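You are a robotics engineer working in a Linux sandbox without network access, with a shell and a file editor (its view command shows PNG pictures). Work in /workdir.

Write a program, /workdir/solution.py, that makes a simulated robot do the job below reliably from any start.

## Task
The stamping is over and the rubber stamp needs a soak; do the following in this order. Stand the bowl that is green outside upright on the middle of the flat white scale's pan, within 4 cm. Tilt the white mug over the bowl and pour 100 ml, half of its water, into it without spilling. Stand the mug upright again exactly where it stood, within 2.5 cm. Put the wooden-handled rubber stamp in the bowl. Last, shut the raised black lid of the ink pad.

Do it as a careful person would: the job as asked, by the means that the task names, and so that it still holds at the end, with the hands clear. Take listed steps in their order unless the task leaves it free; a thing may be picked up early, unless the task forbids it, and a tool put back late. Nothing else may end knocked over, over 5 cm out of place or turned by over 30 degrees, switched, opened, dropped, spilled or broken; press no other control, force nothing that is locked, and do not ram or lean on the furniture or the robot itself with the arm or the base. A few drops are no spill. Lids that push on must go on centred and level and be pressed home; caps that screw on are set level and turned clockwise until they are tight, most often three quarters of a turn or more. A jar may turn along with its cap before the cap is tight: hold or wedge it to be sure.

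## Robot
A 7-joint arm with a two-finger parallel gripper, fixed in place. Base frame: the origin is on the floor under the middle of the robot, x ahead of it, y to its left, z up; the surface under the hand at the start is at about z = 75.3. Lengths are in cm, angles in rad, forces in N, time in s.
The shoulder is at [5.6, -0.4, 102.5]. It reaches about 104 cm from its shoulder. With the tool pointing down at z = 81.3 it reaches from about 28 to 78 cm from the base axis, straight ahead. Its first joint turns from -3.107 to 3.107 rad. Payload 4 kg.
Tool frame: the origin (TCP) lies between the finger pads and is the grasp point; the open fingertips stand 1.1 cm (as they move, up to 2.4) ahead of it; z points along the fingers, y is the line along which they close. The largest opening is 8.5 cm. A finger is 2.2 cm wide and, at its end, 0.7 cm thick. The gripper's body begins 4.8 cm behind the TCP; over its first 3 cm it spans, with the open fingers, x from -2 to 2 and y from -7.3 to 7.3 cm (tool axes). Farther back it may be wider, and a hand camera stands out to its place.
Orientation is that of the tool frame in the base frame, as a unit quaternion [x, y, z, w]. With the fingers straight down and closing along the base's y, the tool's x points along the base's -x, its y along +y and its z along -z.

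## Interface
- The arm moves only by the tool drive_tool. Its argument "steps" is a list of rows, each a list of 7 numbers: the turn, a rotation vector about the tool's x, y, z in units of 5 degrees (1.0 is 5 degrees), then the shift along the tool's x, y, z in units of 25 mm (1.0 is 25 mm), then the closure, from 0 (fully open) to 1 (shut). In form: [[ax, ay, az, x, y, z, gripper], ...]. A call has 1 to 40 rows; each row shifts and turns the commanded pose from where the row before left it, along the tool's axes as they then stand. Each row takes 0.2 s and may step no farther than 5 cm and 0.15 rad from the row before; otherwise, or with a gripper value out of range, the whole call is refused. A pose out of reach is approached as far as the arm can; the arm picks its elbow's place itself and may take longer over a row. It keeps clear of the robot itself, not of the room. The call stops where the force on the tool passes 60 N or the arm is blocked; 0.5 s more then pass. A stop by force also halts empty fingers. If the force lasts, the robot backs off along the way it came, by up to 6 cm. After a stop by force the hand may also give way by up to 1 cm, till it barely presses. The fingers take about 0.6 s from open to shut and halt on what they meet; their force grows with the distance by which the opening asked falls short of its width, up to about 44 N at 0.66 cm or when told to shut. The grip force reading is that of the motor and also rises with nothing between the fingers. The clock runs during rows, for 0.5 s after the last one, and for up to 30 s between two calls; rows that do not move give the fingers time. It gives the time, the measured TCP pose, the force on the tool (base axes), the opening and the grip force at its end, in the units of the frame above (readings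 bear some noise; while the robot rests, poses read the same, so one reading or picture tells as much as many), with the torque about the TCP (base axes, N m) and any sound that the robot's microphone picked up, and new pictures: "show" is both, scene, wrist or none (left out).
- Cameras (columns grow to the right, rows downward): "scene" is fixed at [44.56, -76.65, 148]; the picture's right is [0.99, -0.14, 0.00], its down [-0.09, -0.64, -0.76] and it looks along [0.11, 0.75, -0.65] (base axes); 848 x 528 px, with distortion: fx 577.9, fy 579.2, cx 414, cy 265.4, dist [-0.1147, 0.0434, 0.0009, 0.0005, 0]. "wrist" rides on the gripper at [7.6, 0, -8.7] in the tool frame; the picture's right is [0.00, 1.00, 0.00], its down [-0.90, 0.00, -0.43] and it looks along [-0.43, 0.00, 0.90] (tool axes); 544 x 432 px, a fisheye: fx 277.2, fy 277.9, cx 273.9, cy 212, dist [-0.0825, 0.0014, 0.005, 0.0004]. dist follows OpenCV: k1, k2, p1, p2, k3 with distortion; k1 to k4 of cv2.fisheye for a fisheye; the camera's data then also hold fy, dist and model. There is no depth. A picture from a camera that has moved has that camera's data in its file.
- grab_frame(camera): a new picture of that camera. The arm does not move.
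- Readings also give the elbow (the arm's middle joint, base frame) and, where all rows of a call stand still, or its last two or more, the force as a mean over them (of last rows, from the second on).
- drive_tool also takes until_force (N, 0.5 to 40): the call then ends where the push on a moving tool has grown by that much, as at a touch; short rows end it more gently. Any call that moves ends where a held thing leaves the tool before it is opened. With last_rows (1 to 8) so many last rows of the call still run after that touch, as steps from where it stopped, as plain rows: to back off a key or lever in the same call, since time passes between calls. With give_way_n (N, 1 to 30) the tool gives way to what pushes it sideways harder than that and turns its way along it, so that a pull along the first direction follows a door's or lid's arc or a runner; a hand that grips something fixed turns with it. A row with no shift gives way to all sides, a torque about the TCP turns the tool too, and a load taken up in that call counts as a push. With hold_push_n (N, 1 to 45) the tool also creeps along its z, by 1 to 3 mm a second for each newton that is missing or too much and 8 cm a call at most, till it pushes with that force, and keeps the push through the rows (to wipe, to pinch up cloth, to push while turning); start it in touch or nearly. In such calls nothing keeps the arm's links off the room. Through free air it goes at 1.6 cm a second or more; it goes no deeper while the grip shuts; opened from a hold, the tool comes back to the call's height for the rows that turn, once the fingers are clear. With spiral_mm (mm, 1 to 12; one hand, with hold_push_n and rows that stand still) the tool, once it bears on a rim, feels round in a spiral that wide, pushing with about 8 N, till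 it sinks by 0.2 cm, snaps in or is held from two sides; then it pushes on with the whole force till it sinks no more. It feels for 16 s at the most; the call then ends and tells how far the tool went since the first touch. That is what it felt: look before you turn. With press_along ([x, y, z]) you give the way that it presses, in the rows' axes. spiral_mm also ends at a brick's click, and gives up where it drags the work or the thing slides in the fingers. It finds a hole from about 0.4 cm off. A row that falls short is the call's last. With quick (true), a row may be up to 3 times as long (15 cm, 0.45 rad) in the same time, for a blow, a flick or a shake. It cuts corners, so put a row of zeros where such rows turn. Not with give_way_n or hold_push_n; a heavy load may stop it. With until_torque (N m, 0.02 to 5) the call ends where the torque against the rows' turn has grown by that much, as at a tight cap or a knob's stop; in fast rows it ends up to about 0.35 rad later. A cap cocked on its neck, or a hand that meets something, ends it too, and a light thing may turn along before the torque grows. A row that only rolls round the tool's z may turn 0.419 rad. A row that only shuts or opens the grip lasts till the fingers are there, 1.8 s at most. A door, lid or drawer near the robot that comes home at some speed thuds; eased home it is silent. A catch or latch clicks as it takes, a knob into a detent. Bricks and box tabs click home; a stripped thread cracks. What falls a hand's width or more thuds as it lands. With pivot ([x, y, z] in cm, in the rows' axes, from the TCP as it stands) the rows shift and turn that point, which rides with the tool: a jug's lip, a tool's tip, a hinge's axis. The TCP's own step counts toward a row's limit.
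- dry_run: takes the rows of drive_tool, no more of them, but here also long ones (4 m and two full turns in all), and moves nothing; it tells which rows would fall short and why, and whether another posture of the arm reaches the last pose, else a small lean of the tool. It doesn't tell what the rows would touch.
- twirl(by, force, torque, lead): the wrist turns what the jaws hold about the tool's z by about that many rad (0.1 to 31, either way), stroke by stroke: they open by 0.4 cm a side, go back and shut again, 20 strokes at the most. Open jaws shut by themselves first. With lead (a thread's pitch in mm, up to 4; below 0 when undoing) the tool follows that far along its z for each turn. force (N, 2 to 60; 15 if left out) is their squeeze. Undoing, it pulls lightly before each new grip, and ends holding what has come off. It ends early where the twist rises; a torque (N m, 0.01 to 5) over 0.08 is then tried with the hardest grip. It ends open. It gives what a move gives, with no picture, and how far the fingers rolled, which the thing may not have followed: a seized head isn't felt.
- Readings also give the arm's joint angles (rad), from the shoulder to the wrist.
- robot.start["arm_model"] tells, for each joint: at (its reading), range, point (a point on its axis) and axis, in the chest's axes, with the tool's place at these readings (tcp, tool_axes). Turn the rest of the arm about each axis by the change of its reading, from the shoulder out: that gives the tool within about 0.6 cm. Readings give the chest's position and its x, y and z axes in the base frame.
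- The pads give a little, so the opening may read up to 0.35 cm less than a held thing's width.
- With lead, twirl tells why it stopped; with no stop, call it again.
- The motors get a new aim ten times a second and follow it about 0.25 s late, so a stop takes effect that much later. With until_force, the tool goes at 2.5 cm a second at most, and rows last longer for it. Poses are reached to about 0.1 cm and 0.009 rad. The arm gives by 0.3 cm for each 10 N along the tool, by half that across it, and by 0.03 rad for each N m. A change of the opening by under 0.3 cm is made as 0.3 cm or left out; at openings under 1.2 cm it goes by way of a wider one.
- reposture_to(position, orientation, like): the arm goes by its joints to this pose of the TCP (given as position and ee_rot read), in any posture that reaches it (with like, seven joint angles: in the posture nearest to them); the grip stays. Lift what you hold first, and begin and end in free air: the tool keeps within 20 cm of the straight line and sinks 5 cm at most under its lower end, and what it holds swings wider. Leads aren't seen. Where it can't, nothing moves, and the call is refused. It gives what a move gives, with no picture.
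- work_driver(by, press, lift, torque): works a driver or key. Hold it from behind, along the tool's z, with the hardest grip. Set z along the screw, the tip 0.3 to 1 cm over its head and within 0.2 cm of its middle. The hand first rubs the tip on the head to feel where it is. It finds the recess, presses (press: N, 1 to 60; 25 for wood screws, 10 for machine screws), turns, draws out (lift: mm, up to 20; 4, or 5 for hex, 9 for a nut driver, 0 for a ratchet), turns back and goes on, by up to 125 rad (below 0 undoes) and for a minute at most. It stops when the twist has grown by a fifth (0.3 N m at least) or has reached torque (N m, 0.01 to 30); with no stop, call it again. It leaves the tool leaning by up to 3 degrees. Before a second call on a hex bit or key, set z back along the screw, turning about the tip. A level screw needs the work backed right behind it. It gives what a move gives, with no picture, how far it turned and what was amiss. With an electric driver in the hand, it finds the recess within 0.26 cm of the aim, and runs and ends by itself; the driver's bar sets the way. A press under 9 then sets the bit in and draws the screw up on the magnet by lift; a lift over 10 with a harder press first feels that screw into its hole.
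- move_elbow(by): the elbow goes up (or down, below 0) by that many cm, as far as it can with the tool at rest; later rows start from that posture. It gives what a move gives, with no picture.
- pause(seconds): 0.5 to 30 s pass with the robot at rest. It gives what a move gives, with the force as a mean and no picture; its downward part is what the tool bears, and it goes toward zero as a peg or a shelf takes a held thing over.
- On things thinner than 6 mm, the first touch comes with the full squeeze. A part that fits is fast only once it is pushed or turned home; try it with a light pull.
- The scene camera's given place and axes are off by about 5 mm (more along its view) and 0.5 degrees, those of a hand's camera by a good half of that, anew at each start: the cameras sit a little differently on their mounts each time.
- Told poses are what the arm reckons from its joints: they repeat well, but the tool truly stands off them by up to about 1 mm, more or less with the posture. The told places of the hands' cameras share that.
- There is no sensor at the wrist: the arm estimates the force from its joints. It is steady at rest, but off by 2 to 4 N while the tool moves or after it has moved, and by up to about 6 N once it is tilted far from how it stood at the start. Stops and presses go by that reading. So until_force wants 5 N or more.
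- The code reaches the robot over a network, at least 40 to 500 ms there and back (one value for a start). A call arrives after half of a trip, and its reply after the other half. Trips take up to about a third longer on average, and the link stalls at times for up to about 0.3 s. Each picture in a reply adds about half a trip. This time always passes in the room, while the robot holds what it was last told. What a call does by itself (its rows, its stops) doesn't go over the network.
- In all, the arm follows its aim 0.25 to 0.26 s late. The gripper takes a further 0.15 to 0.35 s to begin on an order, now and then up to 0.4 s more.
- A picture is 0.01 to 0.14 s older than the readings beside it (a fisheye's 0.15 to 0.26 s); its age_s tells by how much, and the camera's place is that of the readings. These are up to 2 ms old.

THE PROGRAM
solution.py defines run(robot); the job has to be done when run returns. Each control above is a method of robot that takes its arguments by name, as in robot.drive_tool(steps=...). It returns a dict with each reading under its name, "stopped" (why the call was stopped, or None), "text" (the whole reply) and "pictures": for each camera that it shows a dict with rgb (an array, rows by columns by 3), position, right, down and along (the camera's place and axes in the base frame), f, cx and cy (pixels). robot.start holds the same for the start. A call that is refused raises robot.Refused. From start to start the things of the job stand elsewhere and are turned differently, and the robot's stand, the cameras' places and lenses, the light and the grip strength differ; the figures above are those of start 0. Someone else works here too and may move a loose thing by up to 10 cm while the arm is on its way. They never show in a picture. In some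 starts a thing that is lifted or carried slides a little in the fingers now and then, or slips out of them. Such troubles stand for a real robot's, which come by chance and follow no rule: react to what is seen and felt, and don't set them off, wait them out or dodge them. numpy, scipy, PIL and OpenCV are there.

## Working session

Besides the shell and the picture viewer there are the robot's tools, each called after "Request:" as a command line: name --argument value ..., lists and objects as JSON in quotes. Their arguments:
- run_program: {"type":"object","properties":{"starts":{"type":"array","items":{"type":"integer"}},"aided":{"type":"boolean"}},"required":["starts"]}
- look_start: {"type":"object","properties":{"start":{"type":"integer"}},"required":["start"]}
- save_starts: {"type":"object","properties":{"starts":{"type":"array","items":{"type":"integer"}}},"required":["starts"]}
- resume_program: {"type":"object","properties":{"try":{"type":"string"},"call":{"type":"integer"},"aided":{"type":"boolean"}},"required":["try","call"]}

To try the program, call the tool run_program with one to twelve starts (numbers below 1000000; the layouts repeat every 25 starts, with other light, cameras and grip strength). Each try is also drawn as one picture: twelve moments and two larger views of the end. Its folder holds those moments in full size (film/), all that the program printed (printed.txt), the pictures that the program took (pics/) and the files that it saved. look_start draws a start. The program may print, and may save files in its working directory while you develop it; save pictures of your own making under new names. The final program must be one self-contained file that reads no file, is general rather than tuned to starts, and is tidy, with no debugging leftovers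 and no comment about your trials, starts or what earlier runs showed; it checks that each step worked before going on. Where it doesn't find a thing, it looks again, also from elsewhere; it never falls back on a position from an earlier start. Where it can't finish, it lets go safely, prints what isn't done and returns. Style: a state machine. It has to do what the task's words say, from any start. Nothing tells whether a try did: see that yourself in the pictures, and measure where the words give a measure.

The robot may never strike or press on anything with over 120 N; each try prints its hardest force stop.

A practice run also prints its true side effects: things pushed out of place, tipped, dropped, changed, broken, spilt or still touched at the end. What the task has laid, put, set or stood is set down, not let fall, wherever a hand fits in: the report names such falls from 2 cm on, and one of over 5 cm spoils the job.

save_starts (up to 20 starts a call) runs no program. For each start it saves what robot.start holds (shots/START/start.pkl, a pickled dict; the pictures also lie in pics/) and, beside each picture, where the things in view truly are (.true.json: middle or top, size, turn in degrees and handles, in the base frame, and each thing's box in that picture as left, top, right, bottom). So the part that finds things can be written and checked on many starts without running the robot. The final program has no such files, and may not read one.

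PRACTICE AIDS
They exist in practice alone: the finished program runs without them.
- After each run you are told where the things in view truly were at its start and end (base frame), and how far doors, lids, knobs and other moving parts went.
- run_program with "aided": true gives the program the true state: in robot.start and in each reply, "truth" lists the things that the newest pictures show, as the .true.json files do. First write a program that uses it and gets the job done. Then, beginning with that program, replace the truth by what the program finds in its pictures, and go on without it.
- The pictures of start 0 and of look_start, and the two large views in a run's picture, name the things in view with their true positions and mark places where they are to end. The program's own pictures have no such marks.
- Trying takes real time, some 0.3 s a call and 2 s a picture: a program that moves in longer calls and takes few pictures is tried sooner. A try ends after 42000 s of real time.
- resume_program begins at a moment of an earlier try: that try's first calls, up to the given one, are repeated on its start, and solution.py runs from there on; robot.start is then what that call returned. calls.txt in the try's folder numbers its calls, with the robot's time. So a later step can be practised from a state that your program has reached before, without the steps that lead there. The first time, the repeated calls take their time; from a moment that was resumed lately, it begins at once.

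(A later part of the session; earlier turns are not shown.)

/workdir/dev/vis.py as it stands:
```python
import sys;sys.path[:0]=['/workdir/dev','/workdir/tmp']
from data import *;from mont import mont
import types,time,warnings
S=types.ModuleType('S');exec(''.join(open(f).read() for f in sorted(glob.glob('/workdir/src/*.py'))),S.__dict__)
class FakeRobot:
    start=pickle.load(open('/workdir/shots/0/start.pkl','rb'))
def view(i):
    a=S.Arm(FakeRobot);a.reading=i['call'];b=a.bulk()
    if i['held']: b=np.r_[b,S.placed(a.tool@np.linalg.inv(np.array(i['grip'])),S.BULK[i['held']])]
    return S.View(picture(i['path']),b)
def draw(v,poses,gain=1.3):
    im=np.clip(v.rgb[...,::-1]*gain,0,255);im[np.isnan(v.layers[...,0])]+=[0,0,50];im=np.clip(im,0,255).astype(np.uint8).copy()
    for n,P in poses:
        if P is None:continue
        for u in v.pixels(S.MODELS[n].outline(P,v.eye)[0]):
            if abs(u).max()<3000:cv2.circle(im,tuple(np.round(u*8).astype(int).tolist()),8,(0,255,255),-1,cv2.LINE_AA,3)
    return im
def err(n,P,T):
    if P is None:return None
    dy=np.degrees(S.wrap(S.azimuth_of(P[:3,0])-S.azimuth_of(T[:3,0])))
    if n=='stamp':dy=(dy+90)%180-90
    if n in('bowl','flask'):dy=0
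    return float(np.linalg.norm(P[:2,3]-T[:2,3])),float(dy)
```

```bash
cd /workdir && cat src/1_geometry.py src/3_arm.py
```

```text
"""Soak the rubber stamp.

A state machine stands the bowl on the scale, pours 100 ml into it by the scale's
display, stands the mug back, puts the stamp in the bowl and shuts the ink pad.
Lengths are in cm and angles in rad; poses are 4 x 4 matrices in the base frame.
"""
import cv2
import numpy as np
from numpy import radians as rad
from scipy.spatial.transform import Rotation

UP = np.array([0.0, 0.0, 1.0])
TABLE = 75.0
PAN = TABLE + 1.8
CLUTTER_TOP = TABLE + 4.6

# A thing's frame lies in the middle of its foot. The mug's x points to its handle,
# the pad's y to its hinge. The scale's lies on its pan, with y away from the display.
BOWL_RADIUS, BOWL_HEIGHT, BOWL_FLOOR = 6.2, 5.0, 1.15
MUG_RADIUS, MUG_HEIGHT = 3.9, 9.5
KNOB_RADIUS, KNOB_HEIGHT, NECK_HEIGHT = 1.55, 6.2, 3.6
HINGE = np.array([0.0, 3.7, 1.2])
DISPLAY, BUTTON = np.array([0.0, -10.4, 0.0]), np.array([5.5, -10.4, 0.0])

WIDEST = 8.53
CAMERA_AT = np.array([7.6, 0.0, -8.7])
CAMERA_DIP = np.arctan2(0.43, 0.9)
CAMERA_AXIS = np.array([-np.sin(CAMERA_DIP), 0.0, np.cos(CAMERA_DIP)])
CAMERA_PLANE = np.array([[0.0, 1.0, 0.0], np.cross(CAMERA_AXIS, [0, 1, 0])])
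UPPER_ARM, FOREARM, WRIST_TO_TCP = 42.1, 31.4, 30.95


class Trouble(Exception):
    """A step has not worked."""


# ---------------------------------------------------------------- geometry

def norm(vectors):
    return np.linalg.norm(vectors, axis=-1)


def unit(vectors):
    return vectors / norm(vectors)[..., None]


def wrap(angle):
    return (angle + np.pi) % (2 * np.pi) - np.pi


def heading(azimuth):
    return np.stack([np.cos(azimuth), np.sin(azimuth), np.zeros_like(azimuth)], -1)


def azimuth_of(vectors):
    return np.arctan2(vectors[..., 1], vectors[..., 0])


def turned(vector):
    return Rotation.from_rotvec(vector).as_matrix()


def turn_between(a, b):
    """The rotation vector from pose a to pose b, in a's axes."""
    return Rotation.from_matrix(a[:3, :3].T @ b[:3, :3]).as_rotvec()


def pose(axes, position):
    result = np.eye(4)
    result[:3, :3], result[:3, 3] = axes, position
    return result


def standing(position, yaw=0.0):
    return pose(turned(UP * yaw), position)


def shifted(poses, by):
    result = np.array(poses)
    result[..., :3, 3] += by
    return result


def placed(poses, points):
    """Points, or balls with their radius last, from a pose's frame into the base frame."""
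    moved = points[:, :3] @ np.swapaxes(poses[..., :3, :3], -1, -2) + poses[..., None, :3, 3]
    rest = np.broadcast_to(points[:, 3:], moved.shape[:-1] + (points.shape[1] - 3,))
    return np.concatenate([moved, rest], -1)


def apart(a, b):
    """How far two poses lie apart along the table."""
    return norm(a[:2, 3] - b[:2, 3])


def aim(azimuth, pitch):
    """Tool axes with the fingers pitched below a heading and the camera on top."""
    ahead, c, s = heading(azimuth), np.cos(pitch)[..., None], np.sin(pitch)[..., None]
    z, x = ahead * c - UP * s, ahead * s + UP * c
    return np.stack([x, np.cross(z, x), z], -1)


def ring(radius, height, count):
    return heading(np.arange(count) * 2 * np.pi / count) * radius + UP * height


def balls(points, radius):
    points = np.asarray(points, float)
    return np.c_[points, np.full(len(points), radius)]


BULK = {
    'bowl': np.r_[balls(ring(5.0, 3.8, 14), 1.4), balls(ring(2.2, 1.6, 6), 1.6)],
    'mug': np.r_[balls(np.concatenate([ring(2.6, z, 9) for z in (1.4, 3.6, 5.8, 8.1)]), 1.45),
                 balls([[5.2, 0, 7.4], [6.7, 0, 6.6], [6.8, 0, 4.6], [5.6, 0, 3.0]], 1.0)],
    'stamp': balls([[0, 0, KNOB_HEIGHT], [0, 0, NECK_HEIGHT], [-1.8, 0, 1.5], [1.8, 0, 1.5]], 1.7),
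    'pad': np.r_[balls([[x, 4.6, 7.3] for x in np.linspace(-4.6, 4.6, 7)], 1.2),
                 balls([[-2.3, 0, -1.2], [2.3, 0, -1.2]], 3.8)],
    'flask': balls([[0, 0, 18.5]], 3.8),
}


def hand_bulk(opening):
    """Balls round the hand, in the tool frame; the fingertips come first."""
    half = opening / 2
    out = np.sqrt(5.75 ** 2 - (half - 0.56) ** 2) - 4.4
    finger = np.array([
        [-0.5, half + 0.4, out + 0.5, 0.7], [0.5, half + 0.4, out + 0.5, 0.7],
        [-0.5, half + 0.6, out - 0.8, 0.8], [0.5, half + 0.6, out - 0.8, 0.8],
        [0.0, half + 1.0, out - 2.2, 1.35], [0.0, half + 1.7, out - 3.8, 1.5],
        [0.6, half + 2.2, out - 3.3, 1.1], [0.0, 3.0 + half / 2, out - 5.8, 1.6],
        [0.0, 5.2, 1.8 * out - 8.7, 1.5],
        [0.5, 1.0 + 0.7 * half, out - 4.6, 1.5], [0.6, 1.1 + 0.3 * half, -6.0, 1.7]])
    body = np.array([
        [0.5, 0, -6.2, 1.7], [0, 0, -8.6, 3.9], [0, 0, -13, 4.3], [0, 0, -18, 4.8], [0, 0, -24, 5.0],
        [0, 0, -31, 5.5], [8.3, 0, -9.4, 2.4], [5.0, 0, -11, 2.5], [5.3, -2.3, -17, 3.0],
        [5.3, 2.3, -17, 3.0], [-4.4, 0, -10.5, 2.5]])
    fingers = np.stack([finger, finger * [1, -1, 1, 1]], 1).reshape(-1, 4)
    return np.r_[fingers, body]


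def clearance(poses, bulk, obstacles):
    """Least gap, for each pose, to obstacles: balls that reach down to the table."""
    moving = placed(poses, bulk)[..., None, :]
    gap = moving[..., :3] - obstacles[:, :3]
    gap[..., 2] = np.maximum(gap[..., 2], 0)
    return (norm(gap) - moving[..., 3] - obstacles[:, 3]).min((-1, -2), initial=50.0)


def headroom(poses, bulk):
    """Height of the lowest point, for each pose."""
    moving = placed(poses, bulk)
    return (moving[..., 2] - moving[..., 3]).min(-1)


def sight_gap(eye, points, blockers):
    """By how much the lines from an eye to some points miss the blocking balls."""
    blockers = blockers[norm(blockers[:, :3] - eye) > blockers[:, 3] + 1.5]
    rays, to_ball = points - eye, blockers[:, :3] - eye
    share = np.clip(rays @ to_ball.T / (rays ** 2).sum(1)[:, None], 0, 1)
    return (norm(share[..., None] * rays[:, None] - to_ball) - blockers[:, 3]).min(1)


# ---------------------------------------------------------------- the arm

UNREACHABLE = 100.0


def eased(length, turn, speed, rate):
    """Shares of a way, one for each row, that start and end gently."""
    count = max(2, int(np.ceil(1.5 * max(length / speed, turn / rate) / 0.2)))
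    share = np.arange(1, count + 1) / count
    return share * share * (3 - 2 * share)


def line(a, b, shares):
    turn = turn_between(a, b)
    return np.array([pose(a[:3, :3] @ turned(turn * s), a[:3, 3] * (1 - s) + b[:3, 3] * s)
                     for s in shares])


class Arm:
    """Moves the tool through poses and knows which poses suit the arm."""

    def __init__(self, robot):
        self.robot = robot
        self.reading = robot.start
        self.opening = WIDEST
        joints = np.array(robot.start['arm_model']['point'])
        self.shoulder = robot.start['chest position'] + np.r_[joints[0, :2], joints[1, 2]]

    @property
    def tool(self):
        return pose(Rotation.from_quat(self.reading['ee_rot']).as_matrix(), self.reading['position'])

    @property
    def width(self):
        return float(np.clip(self.reading['grip_width'], 0, WIDEST))

    def bearing(self, point):
        return azimuth_of(point - self.shoulder)

    def bulk(self):
        """Balls round the hand and the links, in the base frame."""
        hand = placed(self.tool, hand_bulk(self.width))
        joints = [self.shoulder - 28 * UP, self.shoulder, np.array(self.reading['elbow']), hand[-6, :3]]
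        links = [np.linspace(a, b, 9) for a, b in zip(joints, joints[1:])]
        return np.r_[hand, balls(np.concatenate(links), 6.0)]

    def posture(self, poses):
        """Reach of the wrist, forearm's pitch and tool axes in the forearm's, with the elbow up."""
        wrist = poses[..., :3, 3] - WRIST_TO_TCP * poses[..., :3, 2] - self.shoulder
        reach = norm(wrist)
        inner = (reach ** 2 + FOREARM ** 2 - UPPER_ARM ** 2) / (2 * reach * FOREARM)
        pitch = np.arccos(np.clip(inner, -1, 1)) - np.arcsin(wrist[..., 2] / reach)
        return reach, pitch, np.swapaxes(aim(azimuth_of(wrist), pitch), -1, -2) @ poses[..., :3, :3]

    def strain(self, poses):
        """How awkward each pose is: near the end of the reach or of a joint, or singular."""
        reach, _, axes = self.posture(poses)
        bend = np.arccos(np.clip(axes[..., 2, 2], -1, 1))
        roll = np.arctan2(axes[..., 1, 0] - axes[..., 0, 1], axes[..., 0, 0] + axes[..., 1, 1])
        steady = np.hypot(np.maximum(-axes[..., 0, 2], 0), axes[..., 1, 2])
        excess = [(35 - reach) / 4, (reach - 66) / 3, (0.35 - steady) / 0.2, (bend - 1.6) / 0.15,
                  abs(roll) / 1.5, (abs(roll) - 1.6) / 0.2]
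        return sum(np.maximum(e, 0) ** 2 for e in excess) + UNREACHABLE * ((reach < 27.5) | (reach > 71))

    def swing(self, a, b, shares):
        """Poses from a to b that go round the base rather than straight."""
        start, end = self.bearing(a[:3, 3]), self.bearing(b[:3, 3])
        flat = line(np.linalg.inv(standing(self.shoulder, start)) @ a,
                    np.linalg.inv(standing(self.shoulder, end)) @ b, shares)
        return np.array([standing(self.shoulder, start + wrap(end - start) * s) for s in shares]) @ flat

    def rows(self, poses):
        closure = float(np.clip(1 - self.opening / WIDEST, 0, 1))
        rows = []
        for a, b in zip([self.tool, *poses], poses):
            shift = a[:3, :3].T @ (b[:3, 3] - a[:3, 3])
            rows.append([*(turn_between(a, b) / rad(5)).tolist(), *(shift / 2.5).tolist(), closure])
        return rows

    def reaches(self, poses):
        """Whether the arm can go through these poses from where it is."""
        way = []
        for a, b in zip([self.tool, *poses], poses):
            count = 1 + int(max(norm(b[:3, 3] - a[:3, 3]) / 15, norm(turn_between(a, b)) / 0.6))
            way.extend(self.swing(a, b, np.arange(1, count + 1) / count))
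        try:
            return 'row' not in str(self.robot.dry_run(steps=self.rows(way)).get('would fall short'))
        except self.robot.Refused:
            return False

    def follow(self, poses, **options):
        """Drive through the poses, a row each. False where the call was stopped."""
        for first in range(0, len(poses), 40):
            part = poses[first:first + 40]
            self.reading = self.robot.drive_tool(steps=self.rows(part), **options)
            if self.reading['stopped']:
                return False
            if norm(self.tool[:3, 3] - part[-1][:3, 3]) > 1.0 or norm(turn_between(self.tool, part[-1])) > 0.06:
                raise Trouble('the arm fell short of its aim')
        return True

    def move(self, goal, speed=18.0, rate=0.6, round_base=False, **options):
        start = self.tool
        length, turn = norm(goal[:3, 3] - start[:3, 3]), norm(turn_between(start, goal))
        if round_base:
            swept = abs(wrap(self.bearing(goal[:3, 3]) - self.bearing(start[:3, 3])))
            length, turn = length * (1 + swept ** 2 / 8), turn + swept / 2
        shares = eased(length, turn, speed, rate)
        return self.follow((self.swing if round_base else line)(start, goal, shares), **options)

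    def feel(self, goal, force, step=0.2):
        """Creep to the goal. True where the tool met something on the way."""
        start = self.tool
        count = max(1, int(np.ceil(norm(goal[:3, 3] - start[:3, 3]) / step)))
        return not self.follow(line(start, goal, np.arange(1, count + 1) / count), until_force=force)

    def grip(self, opening):
        self.opening = opening
        self.follow([self.tool] * 6)

    def wait(self, seconds):
        self.reading = self.robot.pause(seconds=seconds)

    def reposture(self, goal):
        """Go to a pose by the joints, ending with the elbow up and the wrist untwisted."""
        like = [float(self.bearing(goal[:3, 3])), 0.2, 0.0, 1.6, 0.0, 1.0, 0.0]
        self.reading = self.robot.reposture_to(
            position=goal[:3, 3].tolist(), like=like,
            orientation=Rotation.from_matrix(goal[:3, :3]).as_quat().tolist())


# ---------------------------------------------------------------- ways to take hold, look and pour

def camera_over(target, distance, azimuth, dip):
    """The tool pose from which the hand's camera looks at the target."""
    axes = aim(azimuth, dip - CAMERA_DIP)
    return pose(axes, target - axes @ (CAMERA_AXIS * distance + CAMERA_AT))


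def wall_pinch(azimuth, lean, slope, radius, height):
    """A pinch of a round wall, leaning along it, in the frame of the vessel."""
    out = heading(azimuth)
    y = np.sign(lean) * (out * np.cos(slope) - UP * np.sin(slope))
    z = -(out * np.sin(slope) + UP * np.cos(slope)) * np.cos(lean) + np.cross(UP, out) * np.sin(lean)
    return pose(np.c_[np.cross(y, z), y, z], out * radius + UP * height)


def bowl_grasps():
    return [(wall_pinch(rad(azimuth), rad(lean), rad(18), 6.1, 5.1), ((abs(lean) - 28) / 15) ** 2)
            for azimuth in range(0, 360, 10) for lean in (-40, -30, -20, -10, 10, 20, 30, 40)]


def mug_grasps():
    """Grips round the body, from behind and above, with the handle ahead of the fingers or under the palm."""
    return [(pose(aim(rad(azimuth), rad(pitch)), UP * 7.2 - 0.3 * heading(rad(azimuth))),
             ((pitch - 48) / 20) ** 2 + np.sin(rad(azimuth)) ** 4 * 3)
            for azimuth in (*range(-50, 51, 10), *range(140, 221, 10)) for pitch in (40, 46, 54, 62)]


def stamp_grasps():
    return [(pose(aim(rad(azimuth), rad(pitch)), UP * (KNOB_HEIGHT + 0.1)), ((pitch - 60) / 25) ** 2)
            for azimuth in range(0, 360, 10) for pitch in (50, 60, 70, 80, 89)]


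def fallen_stamp_grasps():
    """Pinches across a stamp that lies on its side: of the knob or, steadier, of the neck where the fingers fit."""
    grasps = []
    for azimuth in (*range(45, 136, 15), *range(225, 316, 15)):
        for pitch in (53, 65, 77, 89):
            height = NECK_HEIGHT if azimuth == 90 or azimuth == 270 and pitch > 70 else KNOB_HEIGHT
            axes = aim(rad(azimuth), rad(pitch))
            tool = pose(axes, placed(LYING, UP[None] * height)[0] + axes[:, 2] * 1.1 / axes[2, 2])
            grasps.append((np.linalg.inv(LYING) @ tool, ((pitch - 89) / 25) ** 2 + height))
    return grasps


def spouts(grip):
    """The tool's pose as seen from places on the mug's rim that are clear of fingers and handle, with their costs."""
    sides = rad([-62, -52, -40, 40, 52, 62])
    lips = azimuth_of(grip[:3, 2]) + sides
    frames = np.array([standing(heading(lip) * MUG_RADIUS + UP * MUG_HEIGHT, lip) for lip in lips])
    return np.linalg.inv(frames) @ grip, (sides / rad(45)) ** 4 / 2 + UNREACHABLE * (abs(wrap(lips)) < rad(55))


def pouring(bowl, azimuth, tilt):
    """The pose of the lip of a mug that is tilted close over the bowl."""
    past_middle = 1.6
    over_rim = 0.9 + min(MUG_HEIGHT * np.cos(tilt), (BOWL_RADIUS + past_middle) / max(np.tan(tilt), 1e-3))
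    return pose(turned(UP * azimuth) @ turned([0, tilt, 0]),
                bowl[:3, 3] + heading(azimuth) * past_middle + UP * (BOWL_HEIGHT + over_rim))


def behind_lid(pad, axes, angle):
    """The tool pose that has the shut fingertips behind the lid where it stands at this angle."""
    along, back = np.array([0, -np.cos(angle), np.sin(angle)]), np.array([0, np.sin(angle), np.cos(angle)])
    tip = placed(pad, np.array([HINGE + 5.8 * along + 1.2 * back]))[0]
    return pose(axes, tip - 2.0 * axes[:, 2])
```

```bash
cd /workdir && cat src/2_vision.py; cat build.sh; cat dev/loss.py; cat dev/shim.py
```

```text
# ---------------------------------------------------------------- seeing

# A view's layers: lightness and two hues against the cloth, then how well each colour fits.
LIGHT, RED, BLUE, WHITE, WOOD, INK, GREEN, DARK = range(8)
CLOTH = np.array([4.2, -0.2, 0.37], np.float32)


def ramp(values, none, full):
    return np.clip((values - none) / (full - none), 0, 1)


def plane_across(axis):
    first = unit(np.cross(axis, [1.0, 0, 0] if abs(axis[0]) < 0.8 else [0, 1.0, 0]))
    return np.array([first, np.cross(axis, first)])


class View:
    """A picture with its camera. What the blocking balls hide reads as NaN."""

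    def __init__(self, picture, blockers, mount_error=0.0):
        self.eye = np.array(picture['position'], float) + mount_error
        self.axes = np.array([picture['right'], picture['down'], picture['along']], float)
        self.focal = np.array([picture['f'], picture['fy']])
        self.centre = np.array([picture['cx'], picture['cy']])
        self.lens = np.array(picture['dist'], float)
        self.fisheye = picture['model'] == 'fisheye'
        self.rgb = np.asarray(picture['rgb'], np.float32)
        self.layers = self.colour_layers()
        self.layers[self.hidden(blockers)] = np.nan

    def colour_layers(self):
        r, g, b = np.moveaxis(np.log(cv2.GaussianBlur(self.rgb, (0, 0), 0.7) + 4), -1, 0)
        tone, cloth = np.dstack([g, r - g, b - g]), CLOTH
        some = tone[::4, ::4].reshape(-1, 3)
        for _ in range(2):
            alike = some[(abs(some - cloth) < [0.7, 0.12, 0.09]).all(1)]
            cloth = np.median(alike, 0) if len(alike) > 300 else cloth
        light, red, blue = np.moveaxis(tone - cloth, -1, 0)
        white = (ramp(blue, -0.02, -0.11) * ramp(blue, -0.56, -0.42) * ramp(abs(red + 0.05), 0.32, 0.18)
                 * ramp(light, -0.5, 0.0))
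        white = np.maximum(white, ramp(np.min([r, g, b], 0), 5.15, 5.3))
        wood = ramp(red - blue, 0.36, 0.55) * ramp(abs(red - 0.2), 0.26, 0.14) * ramp(blue, -0.85, -0.68)
        green = ramp(red, -0.35, -0.6) * ramp(blue, -0.2, -0.45)
        return np.dstack([light, red, blue, white, wood, ramp(blue, 0.3, 0.47), green, ramp(light, 0.25, -0.35)])

    def hidden(self, blockers):
        mask = np.zeros(self.rgb.shape[:2], np.uint8)
        if self.fisheye:
            mask[:] = 1
            cv2.circle(mask, tuple(self.centre.round().astype(int).tolist()), int(0.98 * self.focal[0]), 0, -1)
        for *middle, radius in blockers:
            ray = middle - self.eye
            if ray @ self.axes[2] > 1 and norm(ray) > radius + 1.5:
                rim = ring(radius / np.sqrt(ray @ ray - radius ** 2), 0, 16)[:, :2] @ plane_across(unit(ray))
                cv2.fillConvexPoly(mask, self.pixels(self.eye + unit(ray) + rim).round().astype(np.int32), 1)
        return mask > 0

    def pixels(self, points):
        local, k = (points - self.eye) @ self.axes.T, self.lens
        if self.fisheye:
            off_axis = norm(local[..., :2]) + 1e-9
            angle = np.minimum(np.arctan2(off_axis, local[..., 2]), 1.7)
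            bent = angle * np.polyval([*k[3::-1], 1], angle ** 2)
            return local[..., :2] * (bent / off_axis)[..., None] * self.focal + self.centre
        flat = local[..., :2] / np.maximum(local[..., 2:], norm(local)[..., None] / 3)
        square = (flat ** 2).sum(-1)[..., None]
        bent = flat * (np.polyval([k[4], k[1], k[0], 1], square) + 2 * (flat @ k[[3, 2]])[..., None])
        return (bent + square * k[[3, 2]]) * self.focal + self.centre

    def sample(self, pixels):
        """The layers at a table of pixels."""
        where = np.clip(pixels, -9, 9000).astype(np.float32)
        return cv2.remap(self.layers, where, None, cv2.INTER_LINEAR, borderValue=(np.nan,) * 4)

    def brightness(self, points):
        """The picture's own brightness at a table of points, hidden or not."""
        return cv2.remap(self.rgb[..., 1], self.pixels(points).astype(np.float32), None, cv2.INTER_CUBIC)


class Model:
    """A thing as convex parts, each with a colour and a number of probes on its outline.

    core: points well inside it; distance: from where to look at it; least: the lowest score that counts;
    turns and rests: the ways it may stand; panel: dark points and light points beside them.
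    """

    def __init__(self, parts, core, distance, least, turns=(0,), rests=(np.eye(4),), green_rim=False, panel=None):
        self.parts, self.core = parts, np.array(core, float)
        self.colour, self.middle = parts[-1][0], self.core.mean(0)
        self.span = 2 + norm(parts[-1][1] - self.middle).max()
        self.distance, self.least, self.turns, self.rests = distance, least, rad(turns), rests
        self.green_rim, self.panel = green_rim, panel

    def centre(self, place):
        return place[:3, :3] @ self.middle + place[:3, 3]

    def spun(self, place, turn):
        pivot = self.centre(place)
        return standing(pivot, turn) @ shifted(place, -pivot)

    def outline(self, place, eye):
        """Probes on the outline as seen from the eye: points, outward directions and colours."""
        centre = self.centre(place)
        plane, hulls = plane_across(unit(centre - eye)), []
        for _, points, _ in self.parts:
            rays = placed(place, points) - eye
            flat = rays @ plane.T * (norm(centre - eye) / (rays @ unit(centre - eye)))[:, None]
            corners = cv2.convexHull(flat.astype(np.float32))[:, 0].astype(float)
            sides = np.roll(corners, -1, 0) - corners + 1e-9
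            hulls.append((corners, sides, unit(sides[:, ::-1] * [1, -1])))
        probes = []
        for index, (colour, _, count) in enumerate(self.parts):
            corners, sides, normals = hulls[index]
            ends = np.cumsum(norm(sides))
            run = (np.arange(count) + 0.5) / count * ends[-1]
            side = np.searchsorted(ends, run)
            points = corners[side] + sides[side] * (1 - (ends[side] - run) / norm(sides)[side])[:, None]
            free = np.ones(count, bool)
            for other, (its_corners, _, its_normals) in enumerate(hulls):
                if other < index or other > index and self.parts[other][0] == colour:
                    beyond = (points + 0.3 * normals[side]) @ its_normals.T - (its_corners * its_normals).sum(1)
                    free &= beyond.max(1) > 0
            probes.append((centre + points[free] @ plane, normals[side][free] @ plane, np.full(free.sum(), colour)))
        return [np.concatenate(column) for column in zip(*probes)]

    def match(self, view, place, shifts, gap):
        """For each shift of the pose, how well the picture shows the thing, and how much of it."""
        points, outward, colours = self.outline(place, view.eye)
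        centre, probes = self.centre(place), np.arange(len(points))
        on = view.pixels(points)
        across = view.pixels(points + outward * gap) - on
        across *= np.maximum(1.6 / (norm(across) + 1e-9), 1)[:, None]
        slides = (view.pixels(centre + shifts) - view.pixels(centre))[:, None]
        inner, outer = view.sample(on - across + slides), view.sample(on + across + slides)
        edge, rough = (norm((inner - other)[..., :3] * [1, 2, 2]) for other in (outer, np.roll(inner, 1, 1)))
        edge = edge / (edge + 0.3) - 0.5 * np.nan_to_num(rough / (rough + 0.6))
        if self.green_rim:
            hues = (inner + outer) / 2 - view.sample(on + slides)
            green = np.maximum(np.tanh((hues[..., RED] + hues[..., BLUE]) / 0.12), 2 * outer[..., GREEN] - 1)
            edge = np.minimum(edge + green, 0.9)
        like = inner[:, probes, colours]
        marks = like * (0.75 * edge + 0.25 * (1 - outer[:, probes, colours]))
        seen = np.isfinite(marks).mean(1)
        core = view.sample(view.pixels(placed(place, self.core)) + slides)
        filled = np.nan_to_num(core[..., self.colour], nan=0.8).mean(1)
        scores = np.nan_to_num(marks).mean(1) / (0.85 * seen + 0.15) * (0.4 + 0.6 * filled)
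        if self.panel is not None:
            dark, light = (view.sample(view.pixels(placed(place, points)) + slides)[..., LIGHT].mean(1)
                           for points in self.panel)
            scores *= 0.8 + 0.2 * np.nan_to_num(ramp(light - dark, 0.0, 0.3), nan=0.5)
        return scores, seen

    def slide(self, view, place, reach, step, gap):
        """The best score and pose among some shifts along the table."""
        steps = np.arange(-reach, reach + step / 2, step)
        shifts = np.stack(np.meshgrid(steps, steps, [0.0]), -1).reshape(-1, 3)
        scores = self.match(view, place, shifts, gap)[0]
        return scores.max(), shifted(place, shifts[scores.argmax()])

    def score(self, view, place, gap=0.3):
        return [value[0] for value in self.match(view, place, np.zeros((1, 3)), gap)]

    def fit(self, view, place, reach):
        """Bring a pose that is nearly right onto the picture."""
        for reach, step, gap, turn in ((reach, 0.3, 0.45, 6), (0.6, 0.15, 0.3, 2), (0.2, 0.05, 0.18, 0.6)):
            place = self.slide(view, place, reach, step, gap)[1]
            if len(self.turns) > 1:
                tries = [self.spun(place, rad(turn * k)) for k in (0, -1, 1, -2, 2, -3, 3)]
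                place = max(tries, key=lambda one: self.score(view, one, gap)[0])
        return place


def box(xs, ys, zs):
    return np.stack(np.meshgrid(xs, ys, zs), -1).reshape(-1, 3).astype(float)


def swept(points, shape):
    return (points[:, None] + shape).reshape(-1, 3)


LYING = pose(turned([np.pi / 2, 0, 0]), [0, NECK_HEIGHT, 1.6])
KNOB = np.concatenate([ring(0.7, NECK_HEIGHT, 10)]
                      + [ring(KNOB_RADIUS * np.cos(a), KNOB_HEIGHT + KNOB_RADIUS * np.sin(a), 14)
                         for a in np.linspace(-1.3, 1.3, 7)])
MUG_BODY = (WHITE, swept(box([0], [0], [0.3, MUG_HEIGHT]), ring(MUG_RADIUS, 0, 36)), 44)
MUG_HANDLE = np.array([[3.9, 0, 8.2], [6.2, 0, 8.3], [7.4, 0, 7.2], [7.7, 0, 5.5], [7, 0, 3.6], [3.9, 0, 1.9]])
MODELS = {
    'scale': Model([(WHITE, swept(box([-6.5, 6.5], [-10.8, 7.2], [0]), ring(2.0, 0, 20)), 64)],
                   box([-6, 0, 6], [-8, -1.8, 4.4], [0]), 34, 0.42, range(0, 360, 12),
                   panel=(np.r_[DISPLAY + box([-1, 0, 1], [0], [0]), BUTTON + ring(0.5, 0, 3)],
                          DISPLAY + box([-6.3, -5.3, -4.3, 3.9], [0], [0]))),
    'bowl': Model([(WHITE, ring(BOWL_RADIUS - 0.05, BOWL_HEIGHT, 60), 60)],
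                  ring(4.6, BOWL_HEIGHT, 8), 25, 0.36, green_rim=True),
    'mug': Model([(WHITE, swept(MUG_HANDLE, box([0], [-0.65, 0.65], [0])), 22), MUG_BODY],
                 np.r_[ring(2.2, 4, 4), ring(2.2, 8, 4)], 24, 0.42, range(0, 360, 20)),
    'stamp': Model([(WOOD, KNOB, 36), (WOOD, box([-3.1, 3.1], [-1.6, 1.6], [0.3, 1.8]), 28)],
                   [[0, 0, KNOB_HEIGHT], [0, 0, NECK_HEIGHT], [-1.2, 0, 1.7], [1.2, 0, 1.7]], 23, 0.3,
                   range(0, 360, 20), (np.eye(4), LYING)),
    'pad': Model([(DARK, swept(np.array([[0, 3.7, 1.6], [0, 4.95, 8.3]]), box([-5.5, 5.5], [0, 0.9], [0])), 30),
                  (INK, box([-5, 5], [-3.1, 3.1], [1.6]), 44)],
                 box([-2, 2], [-1.5, 1.5], [1.6]), 26, 0.22, range(0, 360, 15)),
    'flask': Model([(GREEN, swept(box([0], [0], [1.5, 16]), ring(3.4, 0, 20)), 40)],
                   box([0], [0], [4, 7, 10, 13]), 30, 0.42),
}
CLOSE_UP, FARTHEST_MOVE, REACH = 45.0, 14.0, 110.0


def ground(name, points, places):
    """The height on which a thing would stand at these points."""
    height = np.full(len(points), PAN if name == 'scale' else TABLE)
    if name != 'scale' and 'scale' in places:
        local = placed(np.linalg.inv(places['scale']), points)
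        height[(abs(local[:, 0]) < 8.5) & (abs(local[:, 1] + 1.8) < 11)] = PAN
    if name == 'stamp' and 'bowl' in places:
        height[norm(points[:, :2] - places['bowl'][:2, 3]) < 4.5] = places['bowl'][2, 3] + BOWL_FLOOR
    return height


def is_lying(place):
    return place[2, 2] < 0.7


def grounded(name, place, places):
    foot = LYING[2, 3] if is_lying(place) else 0.0
    return shifted(place, UP * (ground(name, MODELS[name].centre(place)[None], places)[0] + foot - place[2, 3]))


def candidates(name, view, places, around, within):
    """The poses that fit one picture best, out of all within some way of a point."""
    model, steps = MODELS[name], np.arange(-within, within + 1, 1.5)
    spots = around * [1, 1, 0] + box(steps, steps, [0])
    spots = spots[(norm(spots - around * [1, 1, 0]) < within) & (norm(spots) > 15)]
    spots[:, 2] = ground(name, spots, places)
    tries = []
    for rest in model.rests:
        core = placed(rest, model.core)
        core[:, :2] -= core[:, :2].mean(0)
        filled, beside = (np.nan_to_num(view.sample(view.pixels(spots[:, None] + points))[..., model.colour]).mean(1)
                          for points in (core, ring(model.span, core[:, 2].mean(), 16)))
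        rough, left = [], (filled > 0.45) & (beside < 0.8)
        while left.any() and len(rough) < 60:
            spot = spots[np.argmax(filled * (1.2 - beside) * left)]
            left &= abs(spots - spot)[:, :2].max(1) > 4
            start = shifted(rest, spot - model.centre(rest) * [1, 1, 0])
            rough.append(max((model.slide(view, model.spun(start, turn), 4, 1, 0.9)
                              for turn in model.turns[:max(1, len(model.turns) // 2):2]), key=lambda hit: hit[0]))
        for _, start in sorted(rough, key=lambda hit: -hit[0])[:4]:
            start = grounded(name, start, places)
            tries += [model.slide(view, model.spun(start, turn), 2.4, 0.6, 0.6) for turn in model.turns]
    return [model.fit(view, place, 1.2) for _, place in sorted(tries, key=lambda hit: -hit[0])[:6]]


def weigh_up(model, views, place):
    """A pose's score over all views, each of which may shift it by its camera's error."""
    total = weight = 0.0
    for view in views:
        distance = norm(place[:3, 3] - view.eye)
        score, there = model.slide(view, place, 0.6 if distance < CLOSE_UP else 1.5, 0.3, 0.35)
        share = model.score(view, there)[1] ** 2 * view.focal[0] / distance
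        total, weight = total + score * share, weight + share
    return total / (weight + 0.3)


def find(name, views, places, trust=0.0):
    """The thing's pose: near its known one, which gets a head start of trust, or else anywhere in reach."""
    model, known = MODELS[name], places.get(name)
    around, within = (np.zeros(3), REACH) if known is None else (known[:3, 3], FARTHEST_MOVE)
    found = [(weigh_up(model, views, place), place)
             for view in views for place in candidates(name, view, places, around, within)]
    if known is not None:
        place = model.fit(views[0], known, 1.8)
        found.append((weigh_up(model, views, place) + trust, place))
    score, place = max(found, key=lambda hit: hit[0], default=(0.0, None))
    return place if score > model.least else None


def rim_shift(view, mug):
    """How far, to a fine measure, the rim of a mug that is close under the camera lies off this pose."""
    steps = np.arange(-1.4, 1.45, 0.1)
    shifts = box(steps, steps, np.arange(-2.4, 1.3, 0.12))
    inner, outer = (view.brightness(placed(mug, ring(MUG_RADIUS + gap, MUG_HEIGHT - 0.15, 40)) + shifts[:, None])
                    for gap in (0.0, 0.16))
    step = np.maximum(inner - outer, (outer - inner) / 5)
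    scores = (step / (step + 0.15 * (inner + outer) + 3)).mean(1)
    return shifts[np.argsort(-scores)[:4]].mean(0)


def ink_in_view(view, pad):
    """The share of the pad's cushion that shows, or NaN where the pad is out of view."""
    cushion = placed(pad, box(np.linspace(-4.5, 4.5, 12), np.linspace(-3, 3, 20), [1.6]))
    ink = view.sample(view.pixels(cushion[None]))[0, :, INK]
    return np.nanmean(ink) if np.isfinite(ink).mean() > 0.6 else np.nan


DIGITS = """
..+####+.....+##+.....++###+....++###+.......++++..+######+....+###+...########+...+###+....+####+..
.+######+...+###+....+######+..+######+.....+###+..+######+...+#####+..########+.+#######..+######+.
.+##..+##..+#+##+....###+.+##..##+..+##.....####+..+#+.......+##+.+##.......+##..+##+.+##+.##+..+##.
.##+..+##..+..##+....+++..+##+.++...+##....+####+..+#+.......+#+............##+..##+...##++##...+##.
.##+...##+....##+.........+##.......+##...+#++##+..###++++...##+.+.........+##...+##..+##++##....##+
+##+...##+....##+........+##+.....+###+...##+.##+..#######+.+#######+......##+....+##+##+..##+..+##+
+##....##+....##+.......+###.....+###+...+#+..##+..###++###++###++###.....+##.....+#####+..###++###+
+##+...##+....##+......+##+.......++###.+##...##+........##++##+..+##+....##+....+##+.+##+..#######+
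.##+..+##+....##+.....+##+..........+##++###+####+.......##+.##+...##+...+##.....##+...##+....+..##+
.##+..+##.....##+....+##+.....+++....##++########+.++....##+.##+...##+...##+.....##+...###..+...+##.
.+##+.##+....+###+...###+++++.+##++.+##+.....+##+..###..+##+.+##+.+##+...##+.....###...##+.###..##+.
..######...########++########+.+######+.......##+..+######+...+#####+...+##+.....+#######+.+######..
...+##+....++++++++..+++++++++..++##++........++....++##++.....++#++.....++........+###+.....+##+...
"""
DIGIT_PITCH, FIRST_DIGIT = 1.11, -1.97


def read_display(view, scale):
    """The three-digit number of grams on the display, or None where it is not plain."""
    glyphs = np.array([['.+#'.index(cell) for cell in row] for row in DIGITS.split()], np.float32)
    glyphs = cv2.GaussianBlur(cv2.resize(np.pad(glyphs, ((2, 2), (0, 0))), None, fx=2, fy=2), (0, 0), 1.0)
    cell = DIGIT_PITCH / 20
    across = FIRST_DIGIT + DIGIT_PITCH + (np.arange(96) - 47.5) * cell
    down = 0.05 - (np.arange(70) - 34.5) * cell
    ink = -view.brightness(placed(scale, DISPLAY + box(across, down, [0])).reshape(70, 96, 3))
    fits = np.array([cv2.matchTemplate(ink, glyph, cv2.TM_CCOEFF_NORMED) for glyph in np.hsplit(glyphs, 10)])
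    fits = np.array([cv2.dilate(fit, np.ones((3, 3), np.uint8)) for fit in fits])
    slots = np.array([fits[..., 20 * slot:20 * slot + 37] for slot in range(3)]).reshape(3, 10, -1)
    slots = slots[..., slots.max(1).sum(0).argmax()]
    second, best = np.sort(slots, 1)[:, -2:].T
    if best.min() < 0.78 or (best - second).min() < 0.03:
        return None
    return int(slots.argmax(1) @ [100, 10, 1])

#!/bin/bash
# build.sh [fake] [log] [nopour]
V=src/2_vision.py; X=""
for a in "$@"; do case $a in fake) V=dev/fake_vision.py;; log) X="$X dev/shim.py";; *) X="$X dev/$a.py";; esac; done
cat src/1_geometry.py $V src/3_arm.py src/4_job.py $X > solution.py
python3 -c "import solution" && wc -l solution.py

# ---- DEV: weigh what a pour loses
LAY = {(65.8, -36.9): 0, (47.7, -52.5): 1, (25.0, -73.4): 2, (55.7, -53.9): 1, (64.8, -33.9): 0, (64.4, -48.5): 2, (71.8, -39.3): 0, (53.3, -42.9): 1, (72.8, -36.1): 2, (42.1, 0.3): 0, (36.6, 1.9): 1, (42.8, -0.8): 2}

PAST = [([50, 58], [1.6, 1.6]), ([50, 58], [2.8, 1.6]), ([50, 60], [2.8, 0.0])]
def pouring(bowl, azimuth, tilt):
    past_middle = np.interp(np.degrees(tilt), *PAST[DEV['v']])
    over_rim = 0.9 + min(MUG_HEIGHT * np.cos(tilt), (BOWL_RADIUS + past_middle) / max(np.tan(tilt), 1e-3))
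    return pose(turned(UP * azimuth) @ turned([0, tilt, 0]), bowl[:3, 3] + heading(azimuth) * past_middle + UP * (BOWL_HEIGHT + over_rim))
_pb = Job.pick_bowl
def pick_bowl(self):
    DEV['bowl0'] = self.places['bowl']
    DEV['v'] = LAY[min(LAY, key=lambda k: norm(np.array(k) - self.places['stamp'][:2, 3]))]
    return _pb(self)
def shown(self):
    for side in rad([0, 30, -30, 60, -60]):
        self.look_at(placed(self.places['scale'], DISPLAY[None] * 0.6)[0], 26, side, rad(80)); self.arm.wait(1.5)
        v = self.see('wrist')[0]; g = read_display(v, MODELS['scale'].fit(v, self.places['scale'], 0.9))
        if g: return g
def check_stamp(self):
    if 'a' not in DEV: DEV['a'] = shown(self)
    if apart(self.inspect('bowl'), self.places['scale']) < 4:
        T = np.array([standing(DEV['bowl0'][:3, 3], t) for t in TURNS])
        self.pick('bowl', bowl_grasps(), ways_over(T)); self.put(T)
    self.look_at(self.places['scale'][:3, 3], 34); self.arm.wait(1.0); self.see('wrist')
    self.inspect('mug'); self.pick('mug', mug_grasps(), ways_over(self.on_pan())); self.put(self.on_pan())
    b = shown(self); print('variant', DEV['v'], 'bowl', DEV['a'], 'mug', b, 'loss', 723 - DEV['a'] - b)
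for _f in (pick_bowl, check_stamp): setattr(Job, _f.__name__, _f)
spy_on('check_stamp')


# ---- DEV: logging wrapper
import json, time, traceback
DEV = {'truth': {}, 'n': 0}
def log(*a):
    with open('log.txt', 'a') as f: print(*a, file=f)
def brief(T): return None if T is None else [round(float(x), 2) for x in (*T[:3, 3], np.degrees(azimuth_of(T[:3, 0])), np.degrees(np.arccos(np.clip(T[2, 2], -1, 1))))]
class Spy:
    def __init__(s, robot):
        s.robot = robot; s.Refused = robot.Refused; s.start = robot.start; s.note('start', {}, robot.start)
    def note(s, name, kw, r):
        T = {t['name']: t for t in r.get('truth', [])}
        pics = list(r.get('pictures') or {})
        if pics: DEV['truth'].update(T)
        job = DEV.get('job')
        rec = dict(n=DEV['n'], call=name, state=DEV.get('state'), pics=pics, truth=T if pics else None, held=job and job.held,
                   grip=job.grip.tolist() if job and job.held else None, opt={k: v for k, v in kw.items() if k != 'steps'}, rows=len(kw.get('steps', [])),
                   places={k: v.tolist() for k, v in job.places.items()} if job and pics else None,
                   **{k: r.get(k) for k in ('time', 'position', 'ee_rot', 'grip_width', 'ft_force', 'stopped', 'joint angles', 'elbow', 'would fall short')})
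        rec['text'] = r.get('text') if r.get('stopped') or 'sound' in str(r.get('text')) or name == 'dry_run' else None
        with open('calls.jsonl', 'a') as f: f.write(json.dumps(rec, default=lambda x: np.asarray(x).tolist()) + '\n')
    def __getattr__(s, name):
        def call(**kw):
            r = getattr(s.robot, name)(**kw); DEV['n'] += 1; s.note(name, kw, r); return r
        return call
def spy_on(name):
    f = getattr(Job, name)
    def g(self):
        DEV['job'] = self; DEV['state'] = name; t = time.process_time()
        log('STATE', name, 'call', DEV['n'], 't', self.arm.reading['time'], 'q', np.round(self.arm.reading['joint angles'], 2).tolist())
        try: return f(self)
        except Exception as e:
            log('  EXC', repr(e)); raise
        finally: log('  cpu %.1f' % (time.process_time() - t), {k: brief(v) for k, v in self.places.items() if k in name}, 'poured', self.poured if name == 'weigh' else '', 'tilt', np.degrees(self.tilt or 0) if name == 'weigh' else '')
    g.__name__ = name; setattr(Job, name, g)
for _n in [n for n in vars(Job) if n.split('_')[0] in ('survey', 'check', 'pick', 'place', 'weigh', 'pour', 'return', 'shut', 'review', 'recover', 'read', 'stand') and n not in ('check_load', 'pick', 'read_scale')]: spy_on(_n)
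_find, _weigh_up, _read_display = find, weigh_up, read_display
def weigh_up(*a):
    x = _weigh_up(*a); DEV.setdefault('sc', []).append(x); return x
def find(name, views, places, trust=0.0):
    DEV['sc'] = []; r = _find(name, views, places, trust); k = places.get(name)
    log('    find@%d' % DEV['n'], name, len(views), 'best %.2f' % max(DEV['sc'], default=0), 'old %.2f d %.1f' % (DEV['sc'][-1], apart(r, k) if r is not None else -1) if k is not None else 'global', brief(r)); return r
def read_display(view, scale):
    g = _read_display(view, scale); log('    display@%d' % DEV['n'], g); return g
_close_on = Job.close_on
def close_on(self, name, over, tool):
    t = DEV['truth'].get({'bowl': 'weighing bowl', 'mug': 'mug', 'stamp': 'rubber stamp'}[name])
    if t:
        q = np.r_[t['centre'][:2], self.places[name][2, 3]] - (name == 'mug') * 1.9 * heading(rad(t['yaw']))
        ax = aim(azimuth_of(np.cross(tool[:3, 1], UP)), np.array(0.0))
        log('    vision err', name, 'in tool axes', (ax.T @ (self.places[name][:3, 3] - q))[[2, 1]].round(2), 'mount', (CAMERA_PLANE @ self.mount_error).round(2))
    return _close_on(self, name, over, tool)
Job.close_on = close_on
_rim_shift = rim_shift
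def rim_shift(view, mug):
    d = _rim_shift(view, mug); log('    rim@%d' % DEV['n'], d.round(2), 'grip', DEV['job'].grip[:3, 3].round(2) if DEV['job'].held else ''); return d
real_run = run
def run(robot):
    real_run(Spy(robot))
```

```bash
cd /workdir && ls runs | tail -30; cat dev/rep.py; cat tmp/show.py
```

```text
022_start369
023_start332
023_start337
023_start359
023_start368
023_start369
024_start400
024_start401
024_start402
024_start403
024_start404
024_start405
024_start406
024_start407
024_start408
024_start409
024_start410
024_start411
025_start337
025_start350
025_start351
025_start353
025_start358
025_start359
025_start364
025_start369
025_start402
025_start405
025_start407
025_start411
import sys;sys.path.insert(0,'/workdir/dev')
from data import *
for r in sorted(glob.glob('/workdir/runs/%s*'%sys.argv[1])):
    L=open(r+'/log.txt').read().split('\n')
    print(r.split('start')[-1],[l.split('poured')[1].split()[0]+'@'+l.split('tilt')[1].strip()[:4] for l in L if 'cpu' in l and l.split('poured')[1].split()[0]!='tilt'],'disp',[l.split()[-1] for l in L if 'display@' in l],[l.strip()[4:] for l in L if 'EXC' in l],[l.split('axes')[1] for l in L if 'vision err' in l])
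    o=[];last=None
    for c in calls(r):
        if c['held'] and c['pics']==['wrist'] and KEY[c['held']] in (c['truth'] or {}):
            t=c['truth'][KEY[c['held']]];P=tool(c)@np.linalg.inv(np.array(c['grip']))
            off={'bowl':[0,0,2.5],'mug':[1.9,0,4.75],'stamp':[0,0,3.9]}[c['held']]
            d=tool(c)[:3,:3].T@(np.array(t['centre'])-(P[:3,:3]@off+P[:3,3]))
            if last is None or last[0]!=c['held'] or np.linalg.norm(d-last[1])>.25:o.append('%s@%d %.1f,%.1f,%.1f t%d'%(c['held'][0],c['n'],*d,t['tilt']))
            last=c['held'],d
    if o:print('     ',' | '.join(o))
import sys;sys.path.insert(0,'dev')
from vis import *
I=items();ims=[];L=[]
for a in sys.argv[3:]:
    r,n=a.split('.');cam='scene' if n.endswith('s') else 'wrist';n=int(n.rstrip('s'))
    i=[i for i in I if i['run'].endswith('start'+r) and i['n']==n and i['cam']==cam][-1];v=view(i)
    P={k:np.array(p) for k,p in (i['call'].get('places') or {}).items()} if os.environ.get('OWN') else i['poses']
    ims.append(draw(v,P.items()));L.append(a+' '+str(i['state']))
mont(ims,'tmp/a.png',int(sys.argv[1]),float(sys.argv[2]),L)
```

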